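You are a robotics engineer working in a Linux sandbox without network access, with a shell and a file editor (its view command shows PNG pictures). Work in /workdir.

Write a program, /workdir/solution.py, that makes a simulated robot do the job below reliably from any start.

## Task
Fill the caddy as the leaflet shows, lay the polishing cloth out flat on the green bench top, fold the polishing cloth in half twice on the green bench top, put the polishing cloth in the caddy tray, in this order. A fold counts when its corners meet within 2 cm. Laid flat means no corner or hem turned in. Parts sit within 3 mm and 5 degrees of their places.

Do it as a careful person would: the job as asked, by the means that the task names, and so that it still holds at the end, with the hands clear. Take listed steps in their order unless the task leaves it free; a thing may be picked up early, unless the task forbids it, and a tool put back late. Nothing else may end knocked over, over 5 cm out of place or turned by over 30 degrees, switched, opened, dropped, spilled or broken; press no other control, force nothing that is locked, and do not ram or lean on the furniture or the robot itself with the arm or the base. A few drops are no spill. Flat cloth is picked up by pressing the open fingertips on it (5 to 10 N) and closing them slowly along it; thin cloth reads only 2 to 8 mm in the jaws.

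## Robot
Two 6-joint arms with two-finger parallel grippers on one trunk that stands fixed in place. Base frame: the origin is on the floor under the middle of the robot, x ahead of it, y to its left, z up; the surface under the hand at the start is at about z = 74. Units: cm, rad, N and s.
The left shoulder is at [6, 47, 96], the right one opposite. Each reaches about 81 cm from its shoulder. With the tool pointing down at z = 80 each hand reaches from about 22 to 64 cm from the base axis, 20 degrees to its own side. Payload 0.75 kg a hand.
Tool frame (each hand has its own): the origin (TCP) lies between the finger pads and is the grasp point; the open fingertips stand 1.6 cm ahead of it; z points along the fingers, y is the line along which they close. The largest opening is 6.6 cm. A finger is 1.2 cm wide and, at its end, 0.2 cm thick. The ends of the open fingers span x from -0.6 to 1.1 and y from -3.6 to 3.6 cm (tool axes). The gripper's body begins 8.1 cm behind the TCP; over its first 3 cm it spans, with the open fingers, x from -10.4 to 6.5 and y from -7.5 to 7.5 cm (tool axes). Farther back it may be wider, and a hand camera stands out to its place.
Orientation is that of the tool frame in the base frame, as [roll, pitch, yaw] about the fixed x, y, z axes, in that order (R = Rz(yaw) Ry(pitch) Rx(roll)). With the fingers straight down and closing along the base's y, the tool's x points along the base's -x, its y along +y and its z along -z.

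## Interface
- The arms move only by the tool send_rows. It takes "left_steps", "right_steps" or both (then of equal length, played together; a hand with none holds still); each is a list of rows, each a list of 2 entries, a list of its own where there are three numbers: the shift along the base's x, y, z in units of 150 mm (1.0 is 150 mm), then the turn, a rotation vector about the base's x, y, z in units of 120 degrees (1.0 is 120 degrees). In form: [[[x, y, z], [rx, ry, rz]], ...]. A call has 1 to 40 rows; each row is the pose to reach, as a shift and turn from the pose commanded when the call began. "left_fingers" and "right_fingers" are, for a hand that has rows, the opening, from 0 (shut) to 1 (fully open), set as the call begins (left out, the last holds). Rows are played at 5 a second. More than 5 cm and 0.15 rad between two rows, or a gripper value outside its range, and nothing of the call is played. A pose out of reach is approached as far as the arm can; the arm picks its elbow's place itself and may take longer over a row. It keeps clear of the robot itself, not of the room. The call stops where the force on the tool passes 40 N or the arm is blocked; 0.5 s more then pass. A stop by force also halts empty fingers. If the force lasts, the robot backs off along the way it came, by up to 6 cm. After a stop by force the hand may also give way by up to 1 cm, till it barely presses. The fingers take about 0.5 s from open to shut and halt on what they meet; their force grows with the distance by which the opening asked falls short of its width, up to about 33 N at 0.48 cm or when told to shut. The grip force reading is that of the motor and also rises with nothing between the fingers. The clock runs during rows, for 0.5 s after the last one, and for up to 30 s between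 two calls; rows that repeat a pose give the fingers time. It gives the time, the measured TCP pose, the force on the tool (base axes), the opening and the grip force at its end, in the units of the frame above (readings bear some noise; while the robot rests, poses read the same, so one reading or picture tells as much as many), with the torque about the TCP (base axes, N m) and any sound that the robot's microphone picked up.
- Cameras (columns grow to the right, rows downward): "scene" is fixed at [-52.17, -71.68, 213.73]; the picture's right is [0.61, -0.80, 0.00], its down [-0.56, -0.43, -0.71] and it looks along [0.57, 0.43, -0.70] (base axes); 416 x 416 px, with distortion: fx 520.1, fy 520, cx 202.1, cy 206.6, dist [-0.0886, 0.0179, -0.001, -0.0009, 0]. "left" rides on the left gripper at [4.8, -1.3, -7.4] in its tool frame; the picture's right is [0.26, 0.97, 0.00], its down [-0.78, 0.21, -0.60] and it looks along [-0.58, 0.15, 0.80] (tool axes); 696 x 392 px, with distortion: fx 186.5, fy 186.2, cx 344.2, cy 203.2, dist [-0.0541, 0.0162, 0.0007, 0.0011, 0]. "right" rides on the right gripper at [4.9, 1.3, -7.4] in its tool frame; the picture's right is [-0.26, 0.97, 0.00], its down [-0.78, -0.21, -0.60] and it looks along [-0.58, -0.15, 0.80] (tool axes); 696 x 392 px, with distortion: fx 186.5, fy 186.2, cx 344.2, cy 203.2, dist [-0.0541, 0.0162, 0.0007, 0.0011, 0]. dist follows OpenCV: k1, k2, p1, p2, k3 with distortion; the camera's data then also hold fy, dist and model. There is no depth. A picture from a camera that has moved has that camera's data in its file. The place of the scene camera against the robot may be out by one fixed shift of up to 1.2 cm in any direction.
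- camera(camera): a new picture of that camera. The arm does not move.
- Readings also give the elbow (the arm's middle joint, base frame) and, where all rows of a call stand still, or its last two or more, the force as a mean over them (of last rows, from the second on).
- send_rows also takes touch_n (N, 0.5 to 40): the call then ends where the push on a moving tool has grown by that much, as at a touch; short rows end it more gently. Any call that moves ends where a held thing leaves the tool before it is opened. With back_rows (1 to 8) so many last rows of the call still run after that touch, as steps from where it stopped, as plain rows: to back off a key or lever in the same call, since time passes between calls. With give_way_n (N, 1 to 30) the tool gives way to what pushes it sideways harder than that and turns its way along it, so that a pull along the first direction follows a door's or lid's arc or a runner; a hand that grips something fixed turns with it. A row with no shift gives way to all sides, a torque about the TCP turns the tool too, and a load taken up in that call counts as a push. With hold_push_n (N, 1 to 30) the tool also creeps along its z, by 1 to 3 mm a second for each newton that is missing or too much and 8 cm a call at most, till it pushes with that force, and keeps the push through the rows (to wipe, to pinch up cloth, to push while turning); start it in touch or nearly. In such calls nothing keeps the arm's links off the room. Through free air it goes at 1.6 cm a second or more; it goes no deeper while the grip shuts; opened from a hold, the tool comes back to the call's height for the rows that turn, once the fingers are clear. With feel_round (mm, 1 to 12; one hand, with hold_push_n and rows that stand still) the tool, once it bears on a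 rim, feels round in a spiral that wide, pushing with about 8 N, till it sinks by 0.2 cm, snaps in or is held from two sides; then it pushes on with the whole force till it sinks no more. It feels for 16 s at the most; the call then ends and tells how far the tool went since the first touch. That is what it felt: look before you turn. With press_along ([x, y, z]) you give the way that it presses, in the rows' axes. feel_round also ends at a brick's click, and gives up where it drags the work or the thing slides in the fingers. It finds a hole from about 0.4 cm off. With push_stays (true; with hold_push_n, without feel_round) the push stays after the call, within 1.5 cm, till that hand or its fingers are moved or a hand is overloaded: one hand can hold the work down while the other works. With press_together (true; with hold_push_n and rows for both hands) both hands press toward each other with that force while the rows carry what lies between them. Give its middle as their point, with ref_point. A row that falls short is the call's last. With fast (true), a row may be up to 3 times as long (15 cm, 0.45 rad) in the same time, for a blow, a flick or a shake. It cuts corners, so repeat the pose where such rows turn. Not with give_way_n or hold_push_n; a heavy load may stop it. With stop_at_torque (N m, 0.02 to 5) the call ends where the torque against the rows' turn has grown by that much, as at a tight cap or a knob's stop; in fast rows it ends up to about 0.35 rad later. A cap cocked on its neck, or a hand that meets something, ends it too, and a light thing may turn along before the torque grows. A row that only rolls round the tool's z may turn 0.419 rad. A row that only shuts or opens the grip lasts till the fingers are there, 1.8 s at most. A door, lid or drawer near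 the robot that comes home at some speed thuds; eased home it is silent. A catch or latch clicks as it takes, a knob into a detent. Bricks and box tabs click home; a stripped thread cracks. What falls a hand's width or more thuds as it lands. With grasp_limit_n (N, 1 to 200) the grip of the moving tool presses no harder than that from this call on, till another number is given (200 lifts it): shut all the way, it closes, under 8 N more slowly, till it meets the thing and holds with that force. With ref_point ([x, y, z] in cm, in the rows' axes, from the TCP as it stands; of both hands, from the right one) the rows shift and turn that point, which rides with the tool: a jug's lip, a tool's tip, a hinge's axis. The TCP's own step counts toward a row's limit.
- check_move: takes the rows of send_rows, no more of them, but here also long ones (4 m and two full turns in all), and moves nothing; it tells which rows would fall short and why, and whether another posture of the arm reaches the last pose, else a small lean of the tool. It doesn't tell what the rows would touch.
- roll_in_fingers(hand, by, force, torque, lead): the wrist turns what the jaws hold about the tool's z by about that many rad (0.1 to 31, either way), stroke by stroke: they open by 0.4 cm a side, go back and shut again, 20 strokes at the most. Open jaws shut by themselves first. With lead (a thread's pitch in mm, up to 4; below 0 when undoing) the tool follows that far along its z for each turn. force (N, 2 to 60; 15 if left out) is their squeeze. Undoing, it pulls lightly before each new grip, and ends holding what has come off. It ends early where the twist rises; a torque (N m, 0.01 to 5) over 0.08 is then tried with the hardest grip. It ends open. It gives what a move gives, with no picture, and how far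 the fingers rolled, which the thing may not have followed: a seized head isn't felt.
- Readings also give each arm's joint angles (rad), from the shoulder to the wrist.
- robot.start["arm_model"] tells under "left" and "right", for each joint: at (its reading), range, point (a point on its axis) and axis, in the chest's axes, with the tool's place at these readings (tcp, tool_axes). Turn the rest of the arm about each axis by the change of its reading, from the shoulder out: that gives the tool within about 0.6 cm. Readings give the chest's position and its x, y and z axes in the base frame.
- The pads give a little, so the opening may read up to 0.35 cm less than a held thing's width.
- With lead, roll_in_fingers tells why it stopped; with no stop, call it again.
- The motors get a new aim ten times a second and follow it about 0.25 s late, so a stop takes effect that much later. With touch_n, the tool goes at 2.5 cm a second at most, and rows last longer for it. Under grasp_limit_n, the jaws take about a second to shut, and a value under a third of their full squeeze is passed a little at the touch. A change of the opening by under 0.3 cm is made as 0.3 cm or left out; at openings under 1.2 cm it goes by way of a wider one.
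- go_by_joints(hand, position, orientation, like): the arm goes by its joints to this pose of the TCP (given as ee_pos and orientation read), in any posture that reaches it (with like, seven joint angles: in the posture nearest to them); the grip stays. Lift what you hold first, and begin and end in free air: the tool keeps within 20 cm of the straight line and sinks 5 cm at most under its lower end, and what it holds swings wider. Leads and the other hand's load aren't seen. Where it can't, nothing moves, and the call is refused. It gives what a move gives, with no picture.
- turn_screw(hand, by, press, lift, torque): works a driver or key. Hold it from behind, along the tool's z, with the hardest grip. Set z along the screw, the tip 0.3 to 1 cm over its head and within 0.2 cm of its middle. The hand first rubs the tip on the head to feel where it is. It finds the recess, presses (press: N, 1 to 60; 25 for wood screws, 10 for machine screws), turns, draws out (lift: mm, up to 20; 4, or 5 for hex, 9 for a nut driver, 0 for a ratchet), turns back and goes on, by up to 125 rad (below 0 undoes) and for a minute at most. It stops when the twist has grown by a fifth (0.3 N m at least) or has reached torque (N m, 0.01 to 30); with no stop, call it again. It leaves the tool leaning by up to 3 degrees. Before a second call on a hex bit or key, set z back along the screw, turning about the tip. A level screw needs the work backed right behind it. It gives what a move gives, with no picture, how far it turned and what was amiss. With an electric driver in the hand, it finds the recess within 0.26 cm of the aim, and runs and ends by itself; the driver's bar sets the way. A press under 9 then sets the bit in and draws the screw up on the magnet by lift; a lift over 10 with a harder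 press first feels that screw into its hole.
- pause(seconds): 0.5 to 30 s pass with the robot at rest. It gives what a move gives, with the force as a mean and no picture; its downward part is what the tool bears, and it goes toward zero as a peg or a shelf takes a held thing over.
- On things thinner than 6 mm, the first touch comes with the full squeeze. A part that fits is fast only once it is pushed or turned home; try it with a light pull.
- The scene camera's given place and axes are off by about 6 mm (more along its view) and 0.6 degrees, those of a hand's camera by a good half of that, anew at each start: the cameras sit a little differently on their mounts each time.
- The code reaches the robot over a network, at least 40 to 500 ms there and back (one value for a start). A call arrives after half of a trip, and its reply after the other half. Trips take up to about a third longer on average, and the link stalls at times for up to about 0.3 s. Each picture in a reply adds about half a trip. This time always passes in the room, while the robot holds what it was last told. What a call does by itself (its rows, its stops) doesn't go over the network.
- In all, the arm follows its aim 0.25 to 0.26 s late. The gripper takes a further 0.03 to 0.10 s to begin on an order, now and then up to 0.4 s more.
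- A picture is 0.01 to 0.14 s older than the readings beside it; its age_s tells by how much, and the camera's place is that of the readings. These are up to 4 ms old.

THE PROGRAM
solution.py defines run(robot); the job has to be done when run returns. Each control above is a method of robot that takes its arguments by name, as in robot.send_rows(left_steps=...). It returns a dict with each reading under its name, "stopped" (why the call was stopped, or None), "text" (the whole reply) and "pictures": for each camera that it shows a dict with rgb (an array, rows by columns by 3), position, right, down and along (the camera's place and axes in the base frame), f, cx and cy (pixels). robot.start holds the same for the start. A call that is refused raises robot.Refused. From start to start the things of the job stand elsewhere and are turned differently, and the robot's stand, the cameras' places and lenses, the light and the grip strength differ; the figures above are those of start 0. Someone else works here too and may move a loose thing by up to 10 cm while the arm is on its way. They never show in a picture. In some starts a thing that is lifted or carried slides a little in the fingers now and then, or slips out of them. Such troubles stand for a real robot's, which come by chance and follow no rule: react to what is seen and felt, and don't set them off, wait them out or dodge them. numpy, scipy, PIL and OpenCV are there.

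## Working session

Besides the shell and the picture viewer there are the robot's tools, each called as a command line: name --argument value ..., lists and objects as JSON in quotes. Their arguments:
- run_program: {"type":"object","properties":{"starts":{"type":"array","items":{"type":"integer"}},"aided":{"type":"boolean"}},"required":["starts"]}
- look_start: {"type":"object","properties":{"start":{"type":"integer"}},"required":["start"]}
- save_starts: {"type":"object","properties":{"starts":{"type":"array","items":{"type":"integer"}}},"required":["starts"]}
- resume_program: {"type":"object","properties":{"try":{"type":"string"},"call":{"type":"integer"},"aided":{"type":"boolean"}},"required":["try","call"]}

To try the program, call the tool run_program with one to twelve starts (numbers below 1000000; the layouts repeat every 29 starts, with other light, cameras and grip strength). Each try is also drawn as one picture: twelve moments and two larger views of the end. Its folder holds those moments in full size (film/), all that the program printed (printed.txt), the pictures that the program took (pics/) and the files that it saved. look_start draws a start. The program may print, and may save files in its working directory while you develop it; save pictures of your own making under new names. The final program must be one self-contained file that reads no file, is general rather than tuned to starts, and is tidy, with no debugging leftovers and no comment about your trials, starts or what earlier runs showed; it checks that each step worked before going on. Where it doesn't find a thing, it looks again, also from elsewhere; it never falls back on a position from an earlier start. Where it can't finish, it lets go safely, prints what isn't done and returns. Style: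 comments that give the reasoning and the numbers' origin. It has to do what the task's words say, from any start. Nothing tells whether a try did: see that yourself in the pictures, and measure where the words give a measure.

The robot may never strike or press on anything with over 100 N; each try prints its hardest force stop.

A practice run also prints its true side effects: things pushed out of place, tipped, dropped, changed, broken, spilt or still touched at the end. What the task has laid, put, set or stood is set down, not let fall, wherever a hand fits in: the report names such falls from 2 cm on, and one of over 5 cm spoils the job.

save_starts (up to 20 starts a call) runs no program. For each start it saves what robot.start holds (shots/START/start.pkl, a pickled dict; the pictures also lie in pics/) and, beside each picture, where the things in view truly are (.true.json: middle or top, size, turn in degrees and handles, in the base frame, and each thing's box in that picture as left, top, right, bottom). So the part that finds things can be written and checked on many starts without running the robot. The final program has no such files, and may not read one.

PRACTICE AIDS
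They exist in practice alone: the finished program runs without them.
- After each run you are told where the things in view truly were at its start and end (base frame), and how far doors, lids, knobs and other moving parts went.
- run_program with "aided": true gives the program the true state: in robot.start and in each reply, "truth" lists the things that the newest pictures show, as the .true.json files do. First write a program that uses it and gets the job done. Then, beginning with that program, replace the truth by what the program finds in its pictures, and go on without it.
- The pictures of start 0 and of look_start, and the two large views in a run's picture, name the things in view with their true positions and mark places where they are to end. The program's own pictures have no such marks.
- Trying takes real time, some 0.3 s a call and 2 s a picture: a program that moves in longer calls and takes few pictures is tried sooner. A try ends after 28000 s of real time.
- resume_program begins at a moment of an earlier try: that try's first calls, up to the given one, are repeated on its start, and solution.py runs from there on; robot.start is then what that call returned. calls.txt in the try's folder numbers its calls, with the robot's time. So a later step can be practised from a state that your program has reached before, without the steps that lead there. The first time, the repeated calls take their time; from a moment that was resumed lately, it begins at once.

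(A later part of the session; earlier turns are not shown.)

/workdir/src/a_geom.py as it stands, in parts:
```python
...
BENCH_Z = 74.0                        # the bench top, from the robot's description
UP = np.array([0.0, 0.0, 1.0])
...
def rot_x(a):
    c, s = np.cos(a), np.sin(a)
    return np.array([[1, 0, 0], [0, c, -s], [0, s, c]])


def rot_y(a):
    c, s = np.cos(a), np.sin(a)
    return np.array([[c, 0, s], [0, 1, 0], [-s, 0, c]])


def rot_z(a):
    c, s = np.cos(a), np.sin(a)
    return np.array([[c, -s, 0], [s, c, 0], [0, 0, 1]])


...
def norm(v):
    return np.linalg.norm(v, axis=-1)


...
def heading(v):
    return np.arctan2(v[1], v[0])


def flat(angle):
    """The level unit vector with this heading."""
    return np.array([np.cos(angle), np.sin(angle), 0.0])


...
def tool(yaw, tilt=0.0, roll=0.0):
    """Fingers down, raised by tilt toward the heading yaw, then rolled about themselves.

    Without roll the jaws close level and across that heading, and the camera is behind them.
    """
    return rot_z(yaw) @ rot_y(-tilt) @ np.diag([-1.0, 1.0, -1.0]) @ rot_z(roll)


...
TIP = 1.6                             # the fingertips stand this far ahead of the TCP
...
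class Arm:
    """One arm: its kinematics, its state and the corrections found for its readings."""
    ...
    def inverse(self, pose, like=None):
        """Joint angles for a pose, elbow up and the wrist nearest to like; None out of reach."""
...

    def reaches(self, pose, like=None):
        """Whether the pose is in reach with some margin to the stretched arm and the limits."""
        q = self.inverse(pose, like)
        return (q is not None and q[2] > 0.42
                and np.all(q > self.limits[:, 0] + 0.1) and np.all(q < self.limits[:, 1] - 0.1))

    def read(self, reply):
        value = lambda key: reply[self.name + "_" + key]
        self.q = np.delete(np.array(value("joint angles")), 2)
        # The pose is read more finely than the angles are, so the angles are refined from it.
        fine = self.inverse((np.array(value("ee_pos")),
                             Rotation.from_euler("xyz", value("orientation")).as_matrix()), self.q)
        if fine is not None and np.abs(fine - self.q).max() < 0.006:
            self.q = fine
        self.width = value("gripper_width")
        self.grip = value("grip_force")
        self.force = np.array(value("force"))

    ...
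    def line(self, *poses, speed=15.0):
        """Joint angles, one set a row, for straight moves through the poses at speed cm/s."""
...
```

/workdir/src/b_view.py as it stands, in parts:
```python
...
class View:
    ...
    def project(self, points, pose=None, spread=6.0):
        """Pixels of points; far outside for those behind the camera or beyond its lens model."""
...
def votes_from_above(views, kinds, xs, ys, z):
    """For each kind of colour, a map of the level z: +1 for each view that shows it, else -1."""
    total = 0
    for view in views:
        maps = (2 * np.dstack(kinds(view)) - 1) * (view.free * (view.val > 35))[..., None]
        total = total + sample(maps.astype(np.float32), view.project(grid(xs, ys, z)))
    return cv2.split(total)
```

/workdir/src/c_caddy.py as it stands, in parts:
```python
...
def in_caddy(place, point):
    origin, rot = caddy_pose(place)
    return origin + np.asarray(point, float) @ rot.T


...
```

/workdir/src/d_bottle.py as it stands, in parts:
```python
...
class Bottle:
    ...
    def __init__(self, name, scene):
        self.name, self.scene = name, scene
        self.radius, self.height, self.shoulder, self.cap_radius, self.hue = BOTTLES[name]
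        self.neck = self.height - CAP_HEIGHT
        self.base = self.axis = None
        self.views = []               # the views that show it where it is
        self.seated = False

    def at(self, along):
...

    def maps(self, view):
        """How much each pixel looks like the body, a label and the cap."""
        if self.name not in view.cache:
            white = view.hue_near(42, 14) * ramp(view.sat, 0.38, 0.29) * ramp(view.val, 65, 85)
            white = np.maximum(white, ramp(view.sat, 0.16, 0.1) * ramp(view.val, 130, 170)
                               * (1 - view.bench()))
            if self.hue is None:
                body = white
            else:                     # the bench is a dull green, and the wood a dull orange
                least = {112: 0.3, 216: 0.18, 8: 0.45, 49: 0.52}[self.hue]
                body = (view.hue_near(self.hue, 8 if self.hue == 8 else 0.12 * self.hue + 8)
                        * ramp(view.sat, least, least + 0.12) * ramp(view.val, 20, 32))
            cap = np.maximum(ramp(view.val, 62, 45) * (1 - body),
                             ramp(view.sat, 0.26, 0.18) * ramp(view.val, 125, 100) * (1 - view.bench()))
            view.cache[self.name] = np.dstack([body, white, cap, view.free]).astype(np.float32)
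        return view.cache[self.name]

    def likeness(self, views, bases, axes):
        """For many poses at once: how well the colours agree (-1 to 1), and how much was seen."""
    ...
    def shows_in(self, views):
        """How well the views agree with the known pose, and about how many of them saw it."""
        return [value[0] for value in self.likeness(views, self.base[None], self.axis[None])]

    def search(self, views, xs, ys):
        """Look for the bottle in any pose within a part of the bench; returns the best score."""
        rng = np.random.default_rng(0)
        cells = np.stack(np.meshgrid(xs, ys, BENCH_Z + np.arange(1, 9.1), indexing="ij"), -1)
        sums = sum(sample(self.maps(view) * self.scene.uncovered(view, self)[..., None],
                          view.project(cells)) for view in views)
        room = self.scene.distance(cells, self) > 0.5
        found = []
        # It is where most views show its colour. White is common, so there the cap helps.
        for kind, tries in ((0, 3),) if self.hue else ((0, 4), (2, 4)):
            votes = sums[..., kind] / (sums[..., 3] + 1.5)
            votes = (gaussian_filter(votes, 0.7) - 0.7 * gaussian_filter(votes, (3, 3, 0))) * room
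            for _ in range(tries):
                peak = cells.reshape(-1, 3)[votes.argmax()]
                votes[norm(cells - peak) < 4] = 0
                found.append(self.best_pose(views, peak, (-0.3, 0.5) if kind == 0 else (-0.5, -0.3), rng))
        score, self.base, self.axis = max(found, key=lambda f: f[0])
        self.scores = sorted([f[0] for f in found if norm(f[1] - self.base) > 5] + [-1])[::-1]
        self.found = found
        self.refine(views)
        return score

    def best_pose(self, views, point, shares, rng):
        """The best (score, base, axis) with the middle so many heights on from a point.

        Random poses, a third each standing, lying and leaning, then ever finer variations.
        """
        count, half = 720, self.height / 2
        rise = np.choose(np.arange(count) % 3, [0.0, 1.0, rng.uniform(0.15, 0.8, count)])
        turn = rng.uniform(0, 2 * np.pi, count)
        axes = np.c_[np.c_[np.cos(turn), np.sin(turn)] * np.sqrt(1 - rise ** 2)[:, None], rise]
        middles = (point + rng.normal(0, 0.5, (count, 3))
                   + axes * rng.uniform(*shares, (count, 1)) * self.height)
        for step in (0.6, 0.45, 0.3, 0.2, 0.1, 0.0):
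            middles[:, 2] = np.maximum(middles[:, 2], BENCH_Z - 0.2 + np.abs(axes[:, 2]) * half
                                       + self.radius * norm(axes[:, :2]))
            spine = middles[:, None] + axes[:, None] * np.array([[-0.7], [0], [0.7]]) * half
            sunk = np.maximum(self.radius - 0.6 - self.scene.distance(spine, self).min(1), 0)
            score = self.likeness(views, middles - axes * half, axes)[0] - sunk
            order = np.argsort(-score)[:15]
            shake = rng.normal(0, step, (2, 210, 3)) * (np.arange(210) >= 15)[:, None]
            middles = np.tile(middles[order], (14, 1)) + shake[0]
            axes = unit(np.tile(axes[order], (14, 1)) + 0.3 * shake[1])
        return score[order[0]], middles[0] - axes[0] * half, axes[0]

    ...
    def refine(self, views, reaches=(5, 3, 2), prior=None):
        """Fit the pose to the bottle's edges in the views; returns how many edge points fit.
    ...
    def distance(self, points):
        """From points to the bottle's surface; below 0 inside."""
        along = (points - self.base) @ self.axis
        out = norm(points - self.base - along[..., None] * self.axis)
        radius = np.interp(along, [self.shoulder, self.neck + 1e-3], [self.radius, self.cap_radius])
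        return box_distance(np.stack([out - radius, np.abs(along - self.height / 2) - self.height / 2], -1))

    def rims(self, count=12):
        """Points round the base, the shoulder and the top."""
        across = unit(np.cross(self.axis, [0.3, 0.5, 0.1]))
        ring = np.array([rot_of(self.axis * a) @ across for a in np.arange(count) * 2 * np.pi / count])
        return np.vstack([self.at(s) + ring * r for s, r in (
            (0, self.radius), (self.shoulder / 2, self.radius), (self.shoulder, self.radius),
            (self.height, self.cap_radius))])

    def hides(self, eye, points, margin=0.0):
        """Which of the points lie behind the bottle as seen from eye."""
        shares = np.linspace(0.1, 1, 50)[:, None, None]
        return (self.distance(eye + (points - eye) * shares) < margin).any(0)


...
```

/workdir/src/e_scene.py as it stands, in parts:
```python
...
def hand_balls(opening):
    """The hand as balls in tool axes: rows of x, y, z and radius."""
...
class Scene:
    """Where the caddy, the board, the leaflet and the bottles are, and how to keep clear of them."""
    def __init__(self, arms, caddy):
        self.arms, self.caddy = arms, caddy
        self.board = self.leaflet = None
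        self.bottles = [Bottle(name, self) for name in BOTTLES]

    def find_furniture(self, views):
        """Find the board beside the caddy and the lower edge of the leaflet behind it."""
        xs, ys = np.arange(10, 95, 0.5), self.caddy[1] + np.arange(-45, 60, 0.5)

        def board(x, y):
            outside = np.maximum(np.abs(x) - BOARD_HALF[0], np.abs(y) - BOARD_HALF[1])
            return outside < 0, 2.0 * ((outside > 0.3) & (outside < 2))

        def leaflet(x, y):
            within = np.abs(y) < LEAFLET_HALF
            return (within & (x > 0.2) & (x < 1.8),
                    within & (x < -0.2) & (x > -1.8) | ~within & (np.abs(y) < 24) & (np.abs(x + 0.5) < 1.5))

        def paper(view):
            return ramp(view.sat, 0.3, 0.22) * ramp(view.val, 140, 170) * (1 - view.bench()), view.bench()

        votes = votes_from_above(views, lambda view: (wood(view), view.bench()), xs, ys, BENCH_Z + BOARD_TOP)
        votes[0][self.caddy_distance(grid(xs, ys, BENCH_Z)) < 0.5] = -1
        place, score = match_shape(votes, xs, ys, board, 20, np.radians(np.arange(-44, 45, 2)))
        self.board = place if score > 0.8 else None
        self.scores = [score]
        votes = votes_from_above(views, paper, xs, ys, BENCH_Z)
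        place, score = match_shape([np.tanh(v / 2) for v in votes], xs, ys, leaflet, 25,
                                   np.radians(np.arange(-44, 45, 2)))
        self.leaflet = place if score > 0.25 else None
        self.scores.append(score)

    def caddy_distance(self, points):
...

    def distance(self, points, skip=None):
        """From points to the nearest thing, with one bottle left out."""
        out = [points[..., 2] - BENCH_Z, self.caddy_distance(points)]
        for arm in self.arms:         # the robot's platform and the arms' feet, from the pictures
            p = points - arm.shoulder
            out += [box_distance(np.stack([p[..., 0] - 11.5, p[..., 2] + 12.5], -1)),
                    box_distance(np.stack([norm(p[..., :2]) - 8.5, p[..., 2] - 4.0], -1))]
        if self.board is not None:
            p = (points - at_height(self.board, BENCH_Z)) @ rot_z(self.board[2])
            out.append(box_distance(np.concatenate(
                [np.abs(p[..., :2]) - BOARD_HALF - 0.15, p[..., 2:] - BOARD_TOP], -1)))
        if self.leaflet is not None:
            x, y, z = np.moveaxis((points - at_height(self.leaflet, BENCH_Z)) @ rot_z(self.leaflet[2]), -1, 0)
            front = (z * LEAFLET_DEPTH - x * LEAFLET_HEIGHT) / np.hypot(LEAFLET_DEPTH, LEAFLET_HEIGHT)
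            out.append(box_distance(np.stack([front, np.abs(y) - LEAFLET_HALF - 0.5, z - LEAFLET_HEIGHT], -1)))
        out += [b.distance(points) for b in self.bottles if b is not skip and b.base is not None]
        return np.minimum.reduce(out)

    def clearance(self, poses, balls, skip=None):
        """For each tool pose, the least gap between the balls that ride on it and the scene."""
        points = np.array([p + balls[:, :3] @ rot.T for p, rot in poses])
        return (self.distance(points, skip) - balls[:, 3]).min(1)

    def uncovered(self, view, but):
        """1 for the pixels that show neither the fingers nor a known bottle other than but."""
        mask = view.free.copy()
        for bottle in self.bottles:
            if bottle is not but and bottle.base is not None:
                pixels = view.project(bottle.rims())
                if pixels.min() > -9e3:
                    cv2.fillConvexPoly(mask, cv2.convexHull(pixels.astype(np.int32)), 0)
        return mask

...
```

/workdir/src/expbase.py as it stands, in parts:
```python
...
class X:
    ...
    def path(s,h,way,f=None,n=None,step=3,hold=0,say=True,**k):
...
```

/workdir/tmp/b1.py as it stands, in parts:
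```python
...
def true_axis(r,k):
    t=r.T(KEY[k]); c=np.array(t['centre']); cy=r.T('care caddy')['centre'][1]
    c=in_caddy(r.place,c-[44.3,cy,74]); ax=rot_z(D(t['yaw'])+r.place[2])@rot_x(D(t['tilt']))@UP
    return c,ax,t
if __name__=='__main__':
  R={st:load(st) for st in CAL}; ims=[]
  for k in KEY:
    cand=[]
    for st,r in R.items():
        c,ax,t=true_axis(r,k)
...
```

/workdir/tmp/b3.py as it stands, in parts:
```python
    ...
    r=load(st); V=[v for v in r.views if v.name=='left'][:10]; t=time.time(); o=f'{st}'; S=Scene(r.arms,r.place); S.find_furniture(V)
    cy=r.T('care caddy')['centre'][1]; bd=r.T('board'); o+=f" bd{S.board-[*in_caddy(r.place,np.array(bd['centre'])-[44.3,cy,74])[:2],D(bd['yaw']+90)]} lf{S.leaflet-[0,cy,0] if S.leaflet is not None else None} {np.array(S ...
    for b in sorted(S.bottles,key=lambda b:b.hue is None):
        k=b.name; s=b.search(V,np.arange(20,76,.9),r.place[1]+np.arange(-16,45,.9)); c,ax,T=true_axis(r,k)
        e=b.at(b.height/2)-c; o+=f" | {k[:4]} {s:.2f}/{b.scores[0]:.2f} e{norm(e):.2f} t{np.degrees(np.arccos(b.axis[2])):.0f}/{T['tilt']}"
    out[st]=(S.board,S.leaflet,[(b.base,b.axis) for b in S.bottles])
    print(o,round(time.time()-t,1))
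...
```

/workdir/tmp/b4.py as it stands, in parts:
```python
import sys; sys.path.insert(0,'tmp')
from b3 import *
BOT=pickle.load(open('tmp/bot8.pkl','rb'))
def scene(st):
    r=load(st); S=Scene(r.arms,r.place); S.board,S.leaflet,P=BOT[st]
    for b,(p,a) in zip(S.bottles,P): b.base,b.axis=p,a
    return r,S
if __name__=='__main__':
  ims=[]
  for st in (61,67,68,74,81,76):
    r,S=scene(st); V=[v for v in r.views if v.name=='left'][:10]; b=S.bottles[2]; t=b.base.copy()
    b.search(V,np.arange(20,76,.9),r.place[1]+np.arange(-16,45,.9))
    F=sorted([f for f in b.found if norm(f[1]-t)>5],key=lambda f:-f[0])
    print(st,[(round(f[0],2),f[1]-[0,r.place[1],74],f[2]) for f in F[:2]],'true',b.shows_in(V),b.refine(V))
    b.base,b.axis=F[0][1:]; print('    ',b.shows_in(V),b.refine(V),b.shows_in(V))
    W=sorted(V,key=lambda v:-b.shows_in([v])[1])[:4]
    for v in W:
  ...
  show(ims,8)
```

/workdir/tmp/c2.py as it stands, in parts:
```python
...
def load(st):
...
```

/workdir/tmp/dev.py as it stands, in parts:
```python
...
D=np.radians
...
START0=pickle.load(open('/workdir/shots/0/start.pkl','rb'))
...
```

```bash
cd /workdir && python3 - <<'E'
import re
p='src/d_bottle.py'; s=open(p).read()
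old=s[s.index('        score, self.base, self.axis = max(found'):s.index('    def best_pose')]
new='''        # Of the likely places, the bottle is where its outline fits as well as its colours.
        judged = []
        for score, self.base, self.axis in sorted(found, key=lambda f: -f[0]):
            if score > max(f[0] for f in found) - 0.35 and all(norm(self.base - j[1]) > 2 for j in judged):
                edges = self.refine(views)
                judged.append((self.shows_in(views)[0] + min(edges, 200) / 500, self.base, self.axis))
        score, self.base, self.axis = max(judged, key=lambda j: j[0])
        return score

'''
s=s.replace(old,new)
s=s.replace("room = self.scene.distance(cells, self) > 0.5","room = (self.scene.distance(cells, self) > 0.5) & (cells[..., 0] > self.scene.front - 1)")
s=s.replace("score = self.likeness(views, middles - axes * half, axes)[0] - sunk","score = (self.likeness(views, middles - axes * half, axes)[0] - sunk\n                     - np.maximum(self.scene.front - 0.5 - middles[:, 0], 0))")
open(p,'w').write(s)
p='src/e_scene.py'; s=open(p).read()
s=s.replace("        self.board = self.leaflet = None\n","        self.board = self.leaflet = self.front = None\n")
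s=s.replace('"""Find the board beside the caddy and the lower edge of the leaflet behind it."""','"""Find the bench\'s front edge, the board beside the caddy and the leaflet behind it."""')
s=s.replace("""        votes = votes_from_above(views, paper, xs, ys, BENCH_Z)
""","""        votes = votes_from_above(views, paper, xs, ys, BENCH_Z)
        # The front edge is where the green begins.
        green = np.tanh(votes[1][xs < self.caddy[0]] / 2).mean(1)
        self.front = xs[np.cumsum(green + 0.2).argmin()] + 0.25
""")
s=s.replace("        self.scores = [score]\n","").replace("        self.scores.append(score)\n","")
open(p,'w').write(s)
p='tmp/b3.py'; s=open(p).read()
s=s.replace(' {np.array(S.scores)}',' front {S.front}').replace('/{b.scores[0]:.2f}','').replace("out[st]=(S.board,S.leaflet,","out[st]=(S.board,S.leaflet,S.front,")
open(p,'w').write(s)
p='tmp/b4.py'; s=open(p).read()
s=s.replace("S.board,S.leaflet,P=","S.board,S.leaflet,S.front,P=")
open(p,'w').write(s)
E
python3 tmp/b3.py
```

```text
58 bd[-0.19  0.01  0.  ] lf[70.    0.5  -0.14] front 24.75
    | stri 0.74 e0.11 t92/90 | glos 1.03 e0.12 t1/0 | wax 0.90 e0.09 t1/0 | oil 1.00 e0.18 t1/0 | lube 1.06 e0.09 t1/0 6.9
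61 bd[-0.29  0.02 -0.02] lf[ 68.   -10.05   0.07] front 25.25
    | stri 0.86 e0.06 t92/90 | glos 1.05 e0.11 t0/0 | wax 0.68 e0.16 t92/90 | oil 0.97 e0.20 t0/0 | lube 0.92 e0.07 t1/0 7.1
62 bd[ 0.05  0.   -0.02] lf[70.   -4.92 -0.28] front 24.75
    | stri 0.88 e0.09 t1/0 | glos 1.04 e0.08 t0/0 | wax 0.96 e0.10 t0/0 | oil 1.00 e0.10 t0/0 | lube 1.02 e0.21 t73/73 6.2
65 bd[-0.06 -0.01  0.  ] lf[67.    6.67  0.07] front 24.25
    | stri 0.94 e0.07 t0/0 | glos 0.80 e0.18 t91/90 | wax 0.84 e0.10 t1/0 | oil 1.01 e0.22 t1/0 | lube 1.08 e0.14 t91/90 6.1
66 bd[-0.15  0.09  0.  ] lf[70.5  -0.53 -0.24] front 24.75
    | stri 0.98 e0.14 t77/79 | glos 1.01 e0.09 t0/0 | wax 0.85 e0.07 t0/0 | oil 0.48 e0.15 t91/90 | lube 1.01 e0.13 t0/0 7.0
67 bd[-0.16 -0.3   0.02] lf[71.   -8.43 -0.1 ] front 24.75
    | stri 0.89 e0.09 t0/0 | glos 1.05 e0.12 t90/90 | wax 0.82 e0.03 t1/0 | oil 0.92 e0.25 t91/90 | lube 0.91 e0.06 t1/0 7.1
68 bd[ 0.1   0.14 -0.05] lf[68.5   1.52  0.07] front 25.25
    | stri 0.85 e0.21 t92/90 | glos 0.89 e0.09 t0/0 | wax 0.77 e0.16 t2/0 | oil 0.70 e0.04 t1/0 | lube 1.01 e0.07 t1/0 7.4
72 bd[-0.13  0.01  0.  ] lf[71.   -0.78 -0.24] front 24.75
    | stri 0.95 e0.12 t1/0 | glos 0.82 e0.11 t1/0 | wax 0.54 e0.09 t93/90 | oil 0.88 e0.04 t68/69 | lube 1.08 e0.11 t1/0 6.4
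74 bd[-0.14 -0.    0.  ] lf[68.    6.33  0.1 ] front 24.75
    | stri 0.84 e0.10 t89/90 | glos 0.93 e0.04 t0/0 | wax 1.03 e0.15 t1/0 | oil 0.77 e0.18 t50/49 | lube 1.03 e0.09 t71/72 7.9
76 bd[-0.08  0.09  0.  ] lf[68.5   7.93 -0.03] front 24.75
    | stri 0.70 e0.17 t72/70 | glos 1.01 e0.32 t91/90 | wax 0.83 e0.17 t1/0 | oil 1.03 e0.12 t0/0 | lube 1.06 e0.15 t93/90 7.2
79 bd[-0.29  0.11  0.02] lf[67.5   0.17  0.07] front 24.25
    | stri 0.58 e0.16 t92/90 | glos 0.84 e0.23 t89/90 | wax 0.92 e0.07 t90/90 | oil 0.86 e0.07 t69/71 | lube 0.94 e0.09 t1/0 7.3
81 bd[ 0.18 -0.    0.  ] lf[68.5   1.93 -0.03] front 25.25
    | stri 0.88 e0.09 t71/72 | glos 1.06 e0.09 t1/0 | wax 0.58 e0.07 t93/90 | oil 0.98 e0.11 t1/0 | lube 0.80 e0.05 t0/0 7.6
```

```bash
cd /workdir && cat > src/f_plan.py <<'E'


# ---------------------------------------------------------------- planning a bottle's move

YAWS = np.radians(np.arange(0, 360, 15))
HOLE_DEPTH = CADDY_TOP - CADDY_FLOOR


def frame_of(axis):
    """A rotation that takes the upward direction to the axis and keeps y level."""
    return rot_z(heading(axis)) @ rot_y(np.arccos(np.clip(axis[2], -1, 1)))


def gripping(base, frame, yaw, grip):
    """The tool pose that holds a bottle, from the side yaw round the bottle's axis.

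    A grip is how far along the axis the bottle is held, the fingers' tilt against the axis,
    and how far the TCP stays short of the axis.
    """
    along, tilt, shy = grip
    rot = frame @ tool(yaw, tilt)
    return base + frame[:, 2] * along - rot[:, 2] * shy, rot


def lifted(pose, height):
    return pose[0] + UP * height, pose[1]


def posture_cost(arm, pose, rise):
    """How awkward it is to come down on a pose from so high above it; infinite if it can't be done.

    The wrist must stay bent, as straightened it is singular and the arm can't follow a line.
    """
    cost = 0.0
    for at in (pose, lifted(pose, rise)):
        q = arm.inverse(at)
        if q is None or q[4] < 0.35 or not arm.within_limits(q) or abs(q[5]) > 2.7:
            return np.inf
        cost = max(cost, 2 * max(0.7 - q[4], 0) + 2 * max(0.65 - q[2], 0) + 0.1 * abs(q[3]) + 0.05 * abs(q[5]))
    return cost


class Planner:
    """Chooses how to take a bottle and where to put it.

    Only a nearly end-on grip lets the camera watch the base go into its hole. A bottle that
    can't be taken so is first stood up in a free place, or, failing that, laid down there.
    """

    def __init__(self, arm, scene):
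        self.arm, self.scene = arm, scene

    def rate(self, bottle, poses, rises):
        """For each tool pose at the bottle: its cost, and the opening to come or leave with."""
        costs = np.array([posture_cost(self.arm, pose, rise) for pose, rise in zip(poses, rises)])
        usable = np.flatnonzero(np.isfinite(costs))
        rated, openings = np.full(len(poses), np.inf), np.zeros(len(poses))
        for play, extra in ((0.9, 0.0), (0.45, 0.5)) if len(usable) else ():
            balls = hand_balls(2 * (bottle.radius + play))
            down, near, above = (self.scene.clearance([lifted(poses[i], h) for i in usable], balls, bottle)
                                 for h in (0.0, 0.7, 3.0))
            # Heights are known best, so the hand may come nearer to what is straight below it.
            gap = np.minimum.reduce([down + 0.7, near, above])
            cost = np.where(down > 0.1, costs[usable] + extra + 2.5 * np.maximum(1.1 - gap, 0) ** 2
                            + 0.1 * np.maximum(3 - above, 0), np.inf)
            openings[usable[cost < rated[usable]]] = 2 * (bottle.radius + play)
            rated[usable] = np.minimum(rated[usable], cost)
        return rated, openings

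    def picks(self, bottle, tilts):
        """The best (cost, grip, yaw, opening) for each way of holding the bottle, cheapest first."""
        frame, lowest = frame_of(bottle.axis), bottle.rims(24)[:, 2].min()
        tips = np.array([(x, side * (bottle.radius + 1.1), TIP) for x in (-0.6, 1.1) for side in (1, -1)])
        # Just under the shoulder, so the pads lie on the body; a jar's lid is as wide as its body.
        highest = bottle.shoulder - 0.7 if bottle.cap_radius < bottle.radius else bottle.height - 1.2
        options = []
        for tilt in np.radians(tilts):
            for along in np.arange(highest, 1.2, -1.3):
                for yaw in YAWS:
                    p, rot = gripping(bottle.base, frame, yaw, (along, tilt, 0.0))
                    # The fingertips stay above whatever the bottle rests on.
                    shy = max(lowest + 0.3 - (p + tips @ rot.T)[:, 2].min(), 0) / max(-rot[2, 2], 1e-3)
                    if rot[2, 2] < -0.45 and shy < 1.3:
                        options.append(((along, tilt, shy), yaw))
        poses = [gripping(bottle.base, frame, yaw, grip) for grip, yaw in options]
        costs, openings = self.rate(bottle, poses, [bottle.rise_over(pose) for pose in poses])
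        best = {}
        for (grip, yaw), pose, cost, opening in zip(options, poses, costs, openings):
            # Better with the jaws level, a deep hold, and the cap well clear of the hand's body.
            cap = (bottle.height - grip[0]) * np.cos(grip[1]) + bottle.cap_radius - grip[2]
            cost += 0.25 * (highest - grip[0]) + 0.5 * grip[2] + 2 * abs(pose[1][2, 1]) + 9 * (cap > 6)
            if cost < best.get(grip[:2], (9,))[0]:
                best[grip[:2]] = (cost, grip, yaw, opening)
        return sorted(best.values(), key=lambda pick: pick[0])

    def free_places(self, bottle, axis):
        """Places of the base at which the bottle would rest clear of all else, with their costs."""
        caddy = self.scene.caddy
        spots = [(in_caddy(caddy, (x, y, CADDY_FLOOR)), 0.0) for x in (TRAY_X - 2, TRAY_X + 3) for y in (-2, 4)]
        spots += [(np.array([x, caddy[1] + y, BENCH_Z]), 0.3) for x in (38, 50) for y in (-17, 31, 38)]
        places = []
        for spot, cost in spots:
            base = spot if axis[2] else spot + UP * bottle.radius - axis * bottle.height / 2
            spine = base + np.outer([0, 0.5, 1], flat(heading(axis)) * bottle.height * (not axis[2]))
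            around = spine[:, None] + np.array([flat(a) for a in YAWS[::2]]) * (bottle.radius + 2.0)
            around[..., 2] = spot[2] + 0.8
            if self.scene.distance(np.vstack([around, around + UP * 3]), bottle).min() > 0.6:
                places.append((base, cost))
        return places

    def put(self, bottle, grip, kind):
        """The best (cost, tool pose, opening, base, axis) to put the bottle down in this way."""
        if kind == "hole":
            places = [(self.scene.hole(bottle), UP, 0.0)]
            if self.scene.distance(places[0][0] + np.outer(np.arange(3, 14), UP), bottle,
                                   caddy=False).min() < bottle.radius + 0.4:
                return (np.inf,)
        else:
            axes = [UP] if kind == "stand" else [flat(a) for a in np.radians([90, -90, 180])]
            places = [(base, axis, cost) for axis in axes for base, cost in self.free_places(bottle, axis)]
        options = [(gripping(base, frame_of(axis), yaw, grip), base, axis, cost) for base, axis, cost in places
                   for yaw in (YAWS if axis[2] else (0, np.pi))]
        if not options:
            return (np.inf,)
        rise = max(bottle.height - grip[0] + 3, 5)
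        costs, openings = self.rate(bottle, [option[0] for option in options], [rise] * len(options))
        for i, ((p, rot), base, _, cost) in enumerate(options):
            costs[i] += cost
            if kind == "hole" and np.isfinite(costs[i]):      # the camera should see the hole's mouth
                mouth = base + UP * HOLE_DEPTH + np.array([flat(a) for a in YAWS[::3]]) * bottle.radius
                eye = p + UP * HOLE_DEPTH + rot @ self.arm.eye[0]
                costs[i] += 3 * np.any([other.hides(eye, mouth) for other in self.scene.known(bottle)]
                                       or [[0]], axis=0).mean()
        i = costs.argmin()
        return costs[i], options[i][0], openings[i], options[i][1], options[i][2]

    def plan(self, bottle):
        """The cheapest way to bring the bottle a step on: (cost, kind, pick, put), or None."""
        wide = [side * tilt for tilt in (25, 40, 50, 60, 70, 85, 100, 115, 130) for side in (1, -1)]
        # A detour costs more each time, and more if the bottle already stands.
        detour = 3 + 2 * bottle.detours + 3 * (bottle.axis[2] > 0.99)
        best, picks = (np.inf,), self.picks(bottle, (18, 25, 33))
        for kind, extra in (("hole", 0), ("stand", detour), ("lay", detour + 3)):
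            if kind == "stand" and best[0] > extra:
                picks = self.picks(bottle, wide)
            for pick in picks[:30]:
                cost = extra + pick[0] + (abs(pick[1][1] - np.radians(25)) if kind == "hole" else 0)
                if cost < best[0] and (kind != "stand" or abs(pick[1][1]) < np.radians(90)):
                    put = self.put(bottle, pick[1], kind)
                    best = min(best, (cost + put[0], kind, pick, put), key=lambda plan: plan[0])
        return best if np.isfinite(best[0]) else None
E
python3 - <<'E'
p='/workdir/src/a_geom.py'; s=open(p).read()
old=s[s.index('    def reaches(self'):s.index('    def read(self')]
new='''    def within_limits(self, q):
        """Whether joint angles keep some margin to the stretched arm and to the limits."""
        return q[2] > 0.42 and np.all(q > self.limits[:, 0] + 0.1) and np.all(q < self.limits[:, 1] - 0.1)

    def reaches(self, pose, like=None):
        q = self.inverse(pose, like)
        return q is not None and self.within_limits(q)

'''
s=s.replace(old,new); open(p,'w').write(s)
p='/workdir/src/e_scene.py'; s=open(p).read()
s=s.replace('''    def distance(self, points, skip=None):
        """From points to the nearest thing, with one bottle left out."""
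        out = [points[..., 2] - BENCH_Z, self.caddy_distance(points)]
''','''    def hole(self, bottle):
        """Where the bottle's base belongs."""
        return in_caddy(self.caddy, (HOLE_X, HOLES[bottle.name][0], CADDY_FLOOR))

    def known(self, but=None):
        return [b for b in self.bottles if b is not but and b.base is not None]

    def distance(self, points, skip=None, caddy=True):
        """From points to the nearest thing, with one bottle left out."""
        out = [points[..., 2] - BENCH_Z] + ([self.caddy_distance(points)] if caddy else [])
''')
s=s.replace("[b.distance(points) for b in self.bottles if b is not skip and b.base is not None]","[bottle.distance(points) for bottle in self.known(skip)]")
s=s.replace('''        for bottle in self.bottles:
            if bottle is not but and bottle.base is not None:
                pixels = view.project(bottle.rims())
                if pixels.min() > -9e3:
                    cv2.fillConvexPoly(mask, cv2.convexHull(pixels.astype(np.int32)), 0)
''','''        for bottle in self.known(but):
            pixels = view.project(bottle.rims())
            if pixels.min() > -9e3:
                cv2.fillConvexPoly(mask, cv2.convexHull(pixels.astype(np.int32)), 0)
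''')
open(p,'w').write(s)
p='/workdir/src/d_bottle.py'; s=open(p).read()
s=s.replace("        self.views = []               # the views that show it where it is\n        self.seated = False\n","        self.seated, self.detours = False, 0\n")
s=s.replace('''    def maps(self, view):''','''    def rise_over(self, pose):
        """How far the tool must rise from a pose for its fingertips to be well above the bottle."""
        top = max(self.base[2], self.at(self.height)[2]) + self.radius * norm(self.axis[:2])
        return max(top + TIP + 1.5 - pose[0][2], 4.0)

    def maps(self, view):''')
open(p,'w').write(s)
E
cat > tmp/p1.py <<'E'
import sys; sys.path.insert(0,'tmp')
from dev import *
KEY=dict(oil='oil',wax='wax',lube='lubricant',gloss='gloss',string='cleaner')
def truth_scene(s):
    T={}
    for f in glob.glob(f'shots/{s}/pics/*.true.json'):
        for t in json.load(open(f))['things']: T[t['name']]=t
    arms=[Arm(n,START0) for n in('left','right')]; cy=T['care caddy']['centre'][1]
    S=Scene(arms,np.array([44.3,cy,0])); b=T.get('brown work board') or dict(centre=[45.3,cy+19.5],yaw=-90)
    S.board=np.array([*b['centre'][:2],D(b['yaw']+90)]); S.front=24.8
    S.leaflet={16:[68,cy+6.3,.1],18:[68.5,cy+7.9,-.03],21:[67.5,cy,.07],3:[68,cy-10,.07],9:[71,cy-8.4,-.1]}.get(s,[68.5,cy,0]); S.leaflet=np.array(S.leaflet,float)
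    for b in S.bottles:
        t=next(t for n,t in T.items() if KEY[b.name] in n and 'goal' not in n)
        b.axis=rot_z(D(t['yaw']))@rot_x(D(t['tilt']))@UP; b.base=np.array(t['centre'])-b.axis*b.height/2
    return arms,S
if __name__=='__main__':
  for s in [int(a) for a in sys.argv[1:]] or range(29):
    arms,S=truth_scene(s); P=Planner(arms[0],S); o=f'{s:2d} cy{S.caddy[1]:.0f}'; t=time.time()
    for _ in range(14):
        todo=[b for b in S.bottles if not b.seated]; best=None
        if not todo: break
        for i,b in enumerate(todo):
            if best and best[0]<4*i: break
            p=P.plan(b)
            if p and (not best or p[0]+4*i<best[0]): best=(p[0]+4*i,b,p)
        if not best: o+=' STUCK '+str([b.name for b in todo]); break
        _,b,(c,kind,pick,put)=best
        o+=f" |{b.name[:2]} {kind[0]} {pick[0]:.1f}+{put[0]:.1f} t{np.degrees(pick[1][1]):.0f}"+(f" s{pick[1][0]:.0f} h{pick[1][2]:.1f} @{put[3][0]:.0f},{put[3][1]-S.caddy[1]:.0f}" if kind!='hole' else f" y{np.degrees(heading(put[1][1][:,2])):.0f}")
        b.base,b.axis=put[3:]; b.seated=kind=='hole'; b.detours+=1
    print(o,round(time.time()-t),flush=True)
E
(python3 tmp/p1.py $(seq 0 14) > tmp/o1.txt &  python3 tmp/p1.py $(seq 15 28) > tmp/o2.txt; wait); cat tmp/o1.txt tmp/o2.txt
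```

```text
 0 cy19 |st s 0.6+0.2 t60 s6 h0.9 @38,4 |st h 0.2+0.1 t25 y-45 |gl h 0.1+0.1 t25 y-90 |lu h 0.1+0.2 t25 y-90 |wa h 0.1+0.1 t25 y-90 |oi h 0.1+0.1 t25 y-90 2
 1 cy29 |st h 0.1+0.0 t18 y-30 |gl h 0.2+0.1 t25 y-90 |lu h 0.2+0.2 t25 y-90 |wa h 0.2+0.1 t25 y-90 |oi h 0.1+0.1 t25 y-90 2
 2 cy19 |st h 0.2+0.1 t25 y-45 |gl h 0.1+0.1 t25 y-90 |lu h 0.1+0.2 t25 y-90 |wa h 0.2+0.1 t25 y-90 |oi h 0.1+0.1 t25 y-90 2
 3 cy19 |gl h 0.2+0.1 t25 y-15 |lu h 0.2+0.2 t25 y-90 |wa s 0.2+0.2 t60 s5 h0.1 @38,4 |wa h 0.1+0.1 t18 y-75 |oi h 0.1+0.1 t25 y-90 |st l 3.3+0.2 t115 s2 h1.1 @43,-6 |st s 0.7+0.2 t70 s6 h0.9 @38,4 |st h 0.1+2.9 t18 y-90 4
 4 cy24 |st h 0.1+0.1 t25 y-60 |gl h 0.1+0.1 t25 y-90 |lu h 0.7+0.3 t33 y-90 |wa h 0.2+0.1 t25 y-90 |oi h 0.2+0.1 t25 y-90 2
 5 cy19 |st h 0.2+0.1 t25 y-45 |gl h 0.2+0.1 t25 y-90 |lu h 0.0+0.2 t18 y-90 |oi h 0.1+0.1 t25 y30 |wa s 0.2+0.2 t60 s5 h0.1 @38,4 |wa h 0.1+0.4 t18 y-75 3
 6 cy19 |st h 0.2+0.1 t25 y-45 |gl h 0.1+0.1 t25 y-90 |lu h 0.1+0.2 t25 y-90 |wa h 0.1+0.1 t25 y-90 |oi h 0.2+0.1 t25 y-90 2
 7 cy19 |st h 0.1+0.1 t25 y-45 |gl s 0.3+0.2 t50 s8 h0.4 @43,4 |gl h 0.1+0.1 t25 y-90 |wa h 0.2+0.1 t25 y-75 |oi h 0.1+0.1 t25 y-90 |lu s 0.7+0.2 t70 s7 h1.1 @38,4 |lu h 0.1+0.2 t18 y-75 4
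 8 cy19 |st s 0.1+0.2 t50 s6 h0.0 @43,4 |st h 0.1+0.1 t25 y-45 |gl h 0.2+0.1 t25 y-90 |lu h 0.2+0.2 t25 y-90 |wa h 0.2+0.1 t25 y-90 |oi s 0.5+0.2 t50 s6 h0.7 @38,-2 |oi h 0.1+0.1 t25 y-90 3
 9 cy29 |st h 0.2+0.1 t25 y15 |gl s 0.4+0.2 t70 s8 h0.4 @38,4 |gl h 0.2+0.1 t25 y-90 |lu h 0.2+0.2 t25 y-90 |wa h 0.2+0.1 t25 y-90 |oi s 1.2+0.1 t-60 s6 h1.0 @38,-2 |oi h 0.2+0.1 t25 y-90 4
10 cy14 |st s 0.6+0.2 t70 s6 h0.9 @43,4 |st h 0.1+0.0 t25 y-45 |gl h 0.1+0.1 t25 y-90 |lu h 0.1+0.2 t25 y-90 |wa h 0.2+0.1 t25 y-90 |oi h 0.2+0.1 t25 y-90 3
11 cy19 |gl h 0.2+0.1 t25 y-15 |lu h 0.2+0.2 t25 y-90 |st s 1.4+0.2 t70 s6 h0.9 @38,4 |st h 0.1+2.9 t18 y-90 |wa s 0.1+0.2 t50 s5 h0.0 @38,-2 |wa h 0.2+0.1 t25 y-90 |oi h 0.1+0.1 t25 y-90 6
12 cy19 |st h 0.2+0.1 t25 y-45 |gl h 0.0+0.1 t18 y-90 |lu h 0.2+0.2 t25 y-90 |wa h 0.2+0.1 t25 y-90 |oi h 0.1+0.1 t25 y-90 2
13 cy19 |st h 0.2+0.1 t25 y-45 |lu h 0.2+0.1 t25 y0 |gl s 0.7+0.5 t85 s8 h0.3 @50,31 |gl h 0.1+0.1 t18 y-75 |wa h 0.2+0.1 t25 y-90 |oi h 0.1+0.1 t25 y-90 4
14 cy19 |st h 0.1+0.1 t25 y-45 |gl h 0.2+0.1 t25 y-90 |lu h 0.1+0.2 t25 y-90 |wa s 0.2+0.2 t60 s5 h0.1 @38,4 |wa h 0.2+0.1 t25 y-90 |oi s 0.8+0.1 t-50 s4 h0.0 @38,-2 |oi h 0.1+0.1 t25 y-90 3
15 cy19 |st h 0.1+0.1 t25 y-45 |gl h 0.2+0.1 t25 y-90 |lu h 0.1+0.2 t25 y-90 |wa h 0.1+0.1 t25 y-90 |oi h 0.1+0.2 t33 y-90 1
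16 cy29 |gl h 0.2+0.1 t25 y-60 |st l 1.3+0.1 t-115 s6 h0.9 @43,4 |wa h 0.2+0.1 t25 y-75 |st l 0.4+0.0 t-100 s6 h0.8 @43,4 |lu s 2.2+0.5 t60 s3 h0.2 @38,38 |lu h 0.2+0.3 t25 y-75 |oi s 1.4+0.2 t60 s5 h0.0 @38,-2 |oi h 0.2+0.1 t25 y-90 |st l 0.4+0.0 t-100 s6 h0.8 @43,4 |st l 0.4+0.0 t-100 s6 h0.8 @43,4 |st l 0.4+0.0 t-100 s6 h0.8 @43,4 |st l 0.4+0.0 t-100 s6 h0.8 @43,4 |st l 0.4+0.0 t-100 s6 h0.8 @43,4 |st l 0.4+0.0 t-100 s6 h0.8 @43,4 18
17 cy19 |gl h 0.1+0.0 t18 y-30 |lu h 0.2+0.2 t25 y-90 |st s 1.2+0.4 t-60 s5 h1.2 @38,-2 |st h 0.1+2.9 t18 y-90 |wa s 0.1+0.2 t50 s5 h0.0 @38,-2 |wa h 0.1+0.1 t18 y-90 |oi h 0.0+0.1 t18 y-90 6
18 cy19 |gl s 0.3+0.2 t50 s8 h0.4 @43,4 |gl h 0.1+0.1 t25 y-15 |lu s 0.9+0.2 t70 s7 h1.1 @38,4 |lu h 0.2+0.2 t25 y-90 |wa h 0.1+0.1 t25 y-90 |oi h 0.1+0.1 t25 y-90 |st l 3.6+0.1 t70 s2 h1.1 @38,2 |st s 0.5+0.2 t70 s6 h0.9 @38,4 |st h 0.1+2.9 t18 y-90 11
19 cy19 |st h 0.2+0.1 t25 y-45 |gl h 0.2+0.1 t25 y-90 |lu h 0.2+0.2 t25 y-90 |wa s 0.1+0.2 t50 s5 h0.0 @38,-2 |wa h 0.2+0.1 t25 y-90 |oi h 0.1+0.1 t25 y-90 2
20 cy14 |st h 0.2+0.0 t25 y-45 |gl h 0.1+0.1 t25 y-90 |lu h 0.2+0.2 t25 y-90 |wa h 0.1+0.1 t25 y-90 |oi s 1.1+0.2 t-60 s6 h1.0 @43,4 |oi h 0.1+0.1 t25 y-90 2
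21 cy19 |gl s 0.4+0.2 t60 s8 h0.4 @38,4 |gl h 0.2+0.1 t25 y-15 |lu h 0.1+0.2 t25 y-90 |oi h 0.2+0.1 t25 y30 |wa l 0.1+0.1 t-115 s5 h0.1 @41,4 |wa s 0.9+0.2 t60 s5 h0.1 @38,4 |wa h 0.1+0.4 t18 y-75 STUCK ['string'] 5
22 cy19 |st h 0.2+0.1 t25 y-45 |gl h 0.2+0.1 t25 y-90 |lu h 0.1+0.2 t25 y-90 |wa s 0.1+0.2 t50 s5 h0.0 @38,-2 |wa h 0.2+0.1 t25 y-90 |oi h 0.1+0.1 t25 y-90 3
23 cy19 |st s 0.4+0.2 t70 s6 h0.0 @38,4 |st h 0.2+0.1 t25 y-45 |gl h 0.1+0.1 t25 y-90 |lu h 0.3+0.2 t25 y-90 |oi h 0.2+0.1 t25 y30 |wa s 0.1+0.2 t60 s5 h0.1 @38,4 |wa h 0.1+0.4 t18 y-75 4
24 cy19 |st h 0.1+0.1 t25 y-45 |gl h 0.2+0.1 t25 y-90 |lu h 0.1+0.2 t25 y-90 |wa h 0.2+0.1 t25 y-90 |oi s 0.2+0.2 t70 s6 h0.0 @38,4 |oi h 0.2+0.1 t25 y-90 2
25 cy19 |st h 0.2+0.1 t25 y-45 |gl s 0.3+0.2 t50 s8 h0.4 @43,4 |gl h 0.1+0.1 t25 y-90 |wa h 0.1+0.1 t25 y-75 |lu s 1.0+0.2 t70 s6 h1.1 @43,4 |lu h 0.1+0.3 t25 y-75 |oi h 0.2+0.1 t25 y-90 4
26 cy19 |gl h 0.0+0.0 t18 y-30 |st l 0.6+0.1 t-100 s6 h0.8 @43,4 |st s 1.2+0.2 t70 s6 h0.9 @38,4 |st h 0.1+2.9 t18 y-90 |wa h 0.2+0.1 t25 y-75 |oi h 0.2+0.1 t25 y-90 |lu s 0.8+1.3 t-70 s7 h1.3 @38,-2 |lu h 0.1+0.2 t18 y-75 7
27 cy14 |st h 0.1+0.0 t25 y-45 |gl s 0.4+0.2 t50 s8 h0.4 @38,4 |gl h 0.1+0.1 t25 y-90 |lu s 0.3+0.2 t70 s7 h0.0 @38,4 |lu h 0.1+0.2 t25 y-90 |wa s 0.3+0.2 t60 s5 h0.1 @38,4 |wa h 0.2+0.1 t25 y-90 |oi h 0.1+0.1 t25 y-90 4
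28 cy19 |st s 0.6+0.2 t70 s6 h0.9 @38,4 |st h 0.2+0.1 t25 y-45 |gl h 0.2+0.1 t25 y-90 |lu h 0.1+0.2 t25 y-90 |wa h 0.2+0.1 t25 y-90 |oi h 0.1+0.1 t25 y-90 2
```

```bash
cd /workdir && python3 - <<'E'
p='/workdir/src/f_plan.py'; s=open(p).read()
s=s.replace('''        # Just under the shoulder, so the pads lie on the body; a jar's lid is as wide as its body.
        highest = bottle.shoulder - 0.7 if bottle.cap_radius < bottle.radius else bottle.height - 1.2
''','')
s=s.replace("np.arange(highest, 1.2, -1.3)","np.linspace(bottle.hold, 1.3, 5)").replace("(highest - grip[0])","(bottle.hold - grip[0])")
s=s.replace('''            if self.scene.distance(np.vstack([around, around + UP * 3]), bottle).min() > 0.6:
                places.append((base, cost))
''','''            if self.scene.distance(np.vstack([around, around + UP * 3]), bottle).min() < 0.6:
                continue
            if not axis[2]:           # laid down, it must be easy to take for standing it up
                again = gripping(base, frame_of(axis), 0, (bottle.hold, np.radians(68), 1.1))
                cost += self.rate(bottle, [again], [5])[0][0]
            if np.isfinite(cost):
                places.append((base, cost))
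''')
s=s.replace("[flat(a) for a in np.radians([90, -90, 180])]","[flat(a) for a in np.radians([90, -90, 45, -45])]")
s=s.replace('''        for kind, extra in (("hole", 0), ("stand", detour), ("lay", detour + 3)):
''','''        # The tall gloss bottle, once in, would hide the string cleaner's hole and crowd the fingers.
        early = 9 * (bottle.name == "gloss" and not self.scene.bottles[0].seated)
        for kind, extra in (("hole", early), ("stand", detour), ("lay", detour + 3)):
''')
s+='''
    def next_move(self, bottles):
        """The bottle to move next, the first in the list unless that is much harder, and its plan."""
        best = (np.inf, None, None)
        for rank, bottle in enumerate(bottles):
            plan = self.plan(bottle) if best[0] > 4 * rank else None
            if plan and plan[0] + 4 * rank < best[0]:
                best = (plan[0] + 4 * rank, bottle, plan[1:])
        return best[1:]
'''
open(p,'w').write(s)
p='/workdir/src/d_bottle.py'; s=open(p).read()
s=s.replace("        self.base = self.axis = None\n","""        # Held just under the shoulder, the pads lie on the body; a lid as wide as that will do too.
        self.hold = self.shoulder - 0.7 if self.cap_radius < self.radius else self.height - 1.2
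        self.base = self.axis = None
""")
open(p,'w').write(s)
p='/workdir/tmp/p1.py'; s=open(p).read()
s=s.replace("b.base=np.array(t['centre'])-b.axis*b.height/2\n","""c=np.array(t['centre'])
        if t['tilt']>3:
            if t['tilt']<88:
                A=[b.axis,b.axis*[-1,-1,1]]; b.axis=max(A,key=lambda a:S.distance(c+np.outer([-.4*b.height,.2*b.height],a),b).min())
            elif abs(b.axis[1])>.5: b.axis=b.axis*np.sign(b.axis[1]*(c[1]-cy-19.5))*(FLIP if c[1]-cy>19 else 1)
            else: b.axis=b.axis*FLIP
        b.base=c-b.axis*b.height/2
""").replace("def truth_scene","FLIP=int(os.environ.get('FLIP',1))\ndef truth_scene")
a=s.index("        for i,b in enumerate(todo)"); e=s.index("        o+=f\" |{b.name")
s=s[:a]+"""        b,p=P.next_move(todo)
        if not b: o+=' STUCK '+str([b.name for b in todo]); break
        kind,pick,put=p
        if kind=='hole' and pick[0]+put[0]<.8: o+=' '+b.name[:2]; b.base,b.axis=put[3:]; b.seated=True; continue
"""+s[e:]
open(p,'w').write(s)
E
(FLIP=1 python3 tmp/p1.py 3 7 9 11 13 14 16 17 18 20 21 23 25 26 27 > tmp/o1.txt &  FLIP=-1 python3 tmp/p1.py 3 7 9 11 13 14 16 17 18 20 21 23 25 26 27 > tmp/o2.txt; wait); cat tmp/o1.txt; grep -E "STUCK| l " tmp/o2.txt
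```

```text
 3 cy19 lu |st l 2.6+0.0 t85 s1 h0.8 @35,1 |st s 0.5+0.2 t70 s6 h0.9 @38,4 st gl |wa s 0.2+0.2 t50 s5 h0.0 @38,-2 wa oi 7
 7 cy19 st |gl s 0.3+0.2 t50 s8 h0.4 @43,4 gl |lu s 0.7+0.2 t70 s7 h1.1 @38,4 lu wa oi 3
 9 cy29 st |gl s 0.3+0.2 t50 s8 h0.4 @43,4 gl lu wa |oi s 1.2+0.1 t-60 s6 h1.0 @38,-2 oi 3
11 cy19 |st s 0.5+0.2 t70 s6 h0.9 @38,4 st gl lu |wa s 0.1+0.2 t50 s5 h0.0 @38,-2 wa oi 3
13 cy19 st |gl s 0.3+0.2 t50 s8 h0.4 @43,4 gl lu wa oi 2
14 cy19 st gl lu |wa s 0.1+0.2 t50 s5 h0.0 @38,-2 wa |oi s 0.8+0.1 t-50 s4 h0.0 @38,-2 oi 3
16 cy29 |st s 1.1+0.2 t60 s6 h0.9 @43,4 st gl |lu h 1.2+0.3 t33 y-90 wa |oi s 1.4+0.2 t60 s5 h0.0 @38,4 oi 4
17 cy19 |st s 0.6+0.2 t70 s6 h0.9 @38,4 st gl lu |wa s 0.1+0.2 t50 s5 h0.0 @38,-2 wa oi 3
18 cy19 |gl s 0.3+0.2 t50 s8 h0.4 @43,4 |st l 2.0+0.5 t100 s2 h0.9 @50,34 |st s 0.6+0.2 t60 s6 h0.9 @38,-2 st gl |lu s 0.6+0.2 t70 s7 h1.1 @38,4 lu wa oi 9
20 cy14 st gl lu wa |oi s 1.1+0.2 t-60 s6 h1.0 @43,4 oi 2
21 cy19 |gl s 0.3+0.2 t50 s8 h0.4 @43,4 lu |st l 2.5+0.5 t-115 s1 h0.9 @50,34 |st s 0.6+0.2 t60 s6 h0.9 @38,-2 st gl |wa l 0.1+0.2 t-115 s5 h0.1 @36,-4 |wa s 0.3+0.2 t60 s5 h0.1 @38,4 wa |oi s 0.5+0.2 t60 s5 h0.0 @38,4 oi 12
23 cy19 st gl lu oi |wa l 0.2+0.2 t-115 s5 h0.1 @36,-4 |wa s 0.3+0.2 t60 s5 h0.1 @38,4 wa 4
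25 cy19 st |gl s 0.3+0.2 t50 s8 h0.4 @43,4 gl |lu s 0.7+0.2 t70 s7 h1.1 @38,4 lu wa oi 3
26 cy19 |st s 0.6+0.2 t70 s6 h0.9 @38,4 st gl wa oi |lu s 0.8+1.3 t-70 s7 h1.3 @38,-2 lu 4
27 cy14 st |gl s 0.4+0.2 t50 s8 h0.4 @38,4 gl |lu s 0.3+0.2 t70 s7 h0.0 @38,4 lu |wa s 0.1+0.2 t50 s5 h0.0 @38,4 wa oi 3
 3 cy19 lu |st l 2.6+0.0 t85 s1 h0.8 @35,1 |st s 0.5+0.2 t70 s6 h0.9 @38,4 st gl |wa s 0.2+0.2 t60 s5 h0.1 @38,4 wa oi 7
 9 cy29 st |gl s 0.4+0.2 t70 s8 h0.4 @38,4 gl lu wa |oi l 0.7+0.4 t100 s5 h0.7 @47,35 |oi s 0.4+0.2 t70 s6 h0.7 @38,4 oi 3
17 cy19 |st l 0.6+0.2 t-115 s6 h0.9 @35,-5 |st s 0.6+0.2 t70 s6 h0.9 @38,4 st gl lu |wa s 0.2+0.2 t60 s5 h0.1 @38,4 wa oi 6
18 cy19 |st l 2.0+0.1 t100 s2 h0.9 @43,2 |st s 0.5+0.2 t70 s6 h0.9 @38,4 st |gl s 1.2+0.5 t85 s8 h1.0 @50,31 gl |lu s 0.9+0.2 t70 s7 h1.1 @38,4 lu wa oi 7
20 cy14 st gl lu wa |oi l 1.0+0.6 t115 s5 h0.9 @50,33 |oi s 0.4+0.2 t70 s6 h0.7 @38,4 oi 3
21 cy19 |gl s 0.4+0.2 t60 s8 h0.4 @38,4 lu |st l 2.5+0.5 t-115 s1 h0.9 @50,34 |st s 0.6+0.2 t60 s6 h0.9 @38,-2 st gl |wa s 0.2+0.2 t60 s5 h0.1 @38,4 wa |oi s 0.5+0.2 t60 s5 h0.0 @38,4 oi 9
26 cy19 |st l 0.6+0.1 t100 s6 h0.9 @40,1 |st s 0.5+0.2 t70 s6 h0.9 @38,4 st gl wa oi |lu l 2.0+0.2 t100 s1 h1.1 @43,2 |lu s 0.6+0.2 t70 s7 h1.1 @38,4 lu 6
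```

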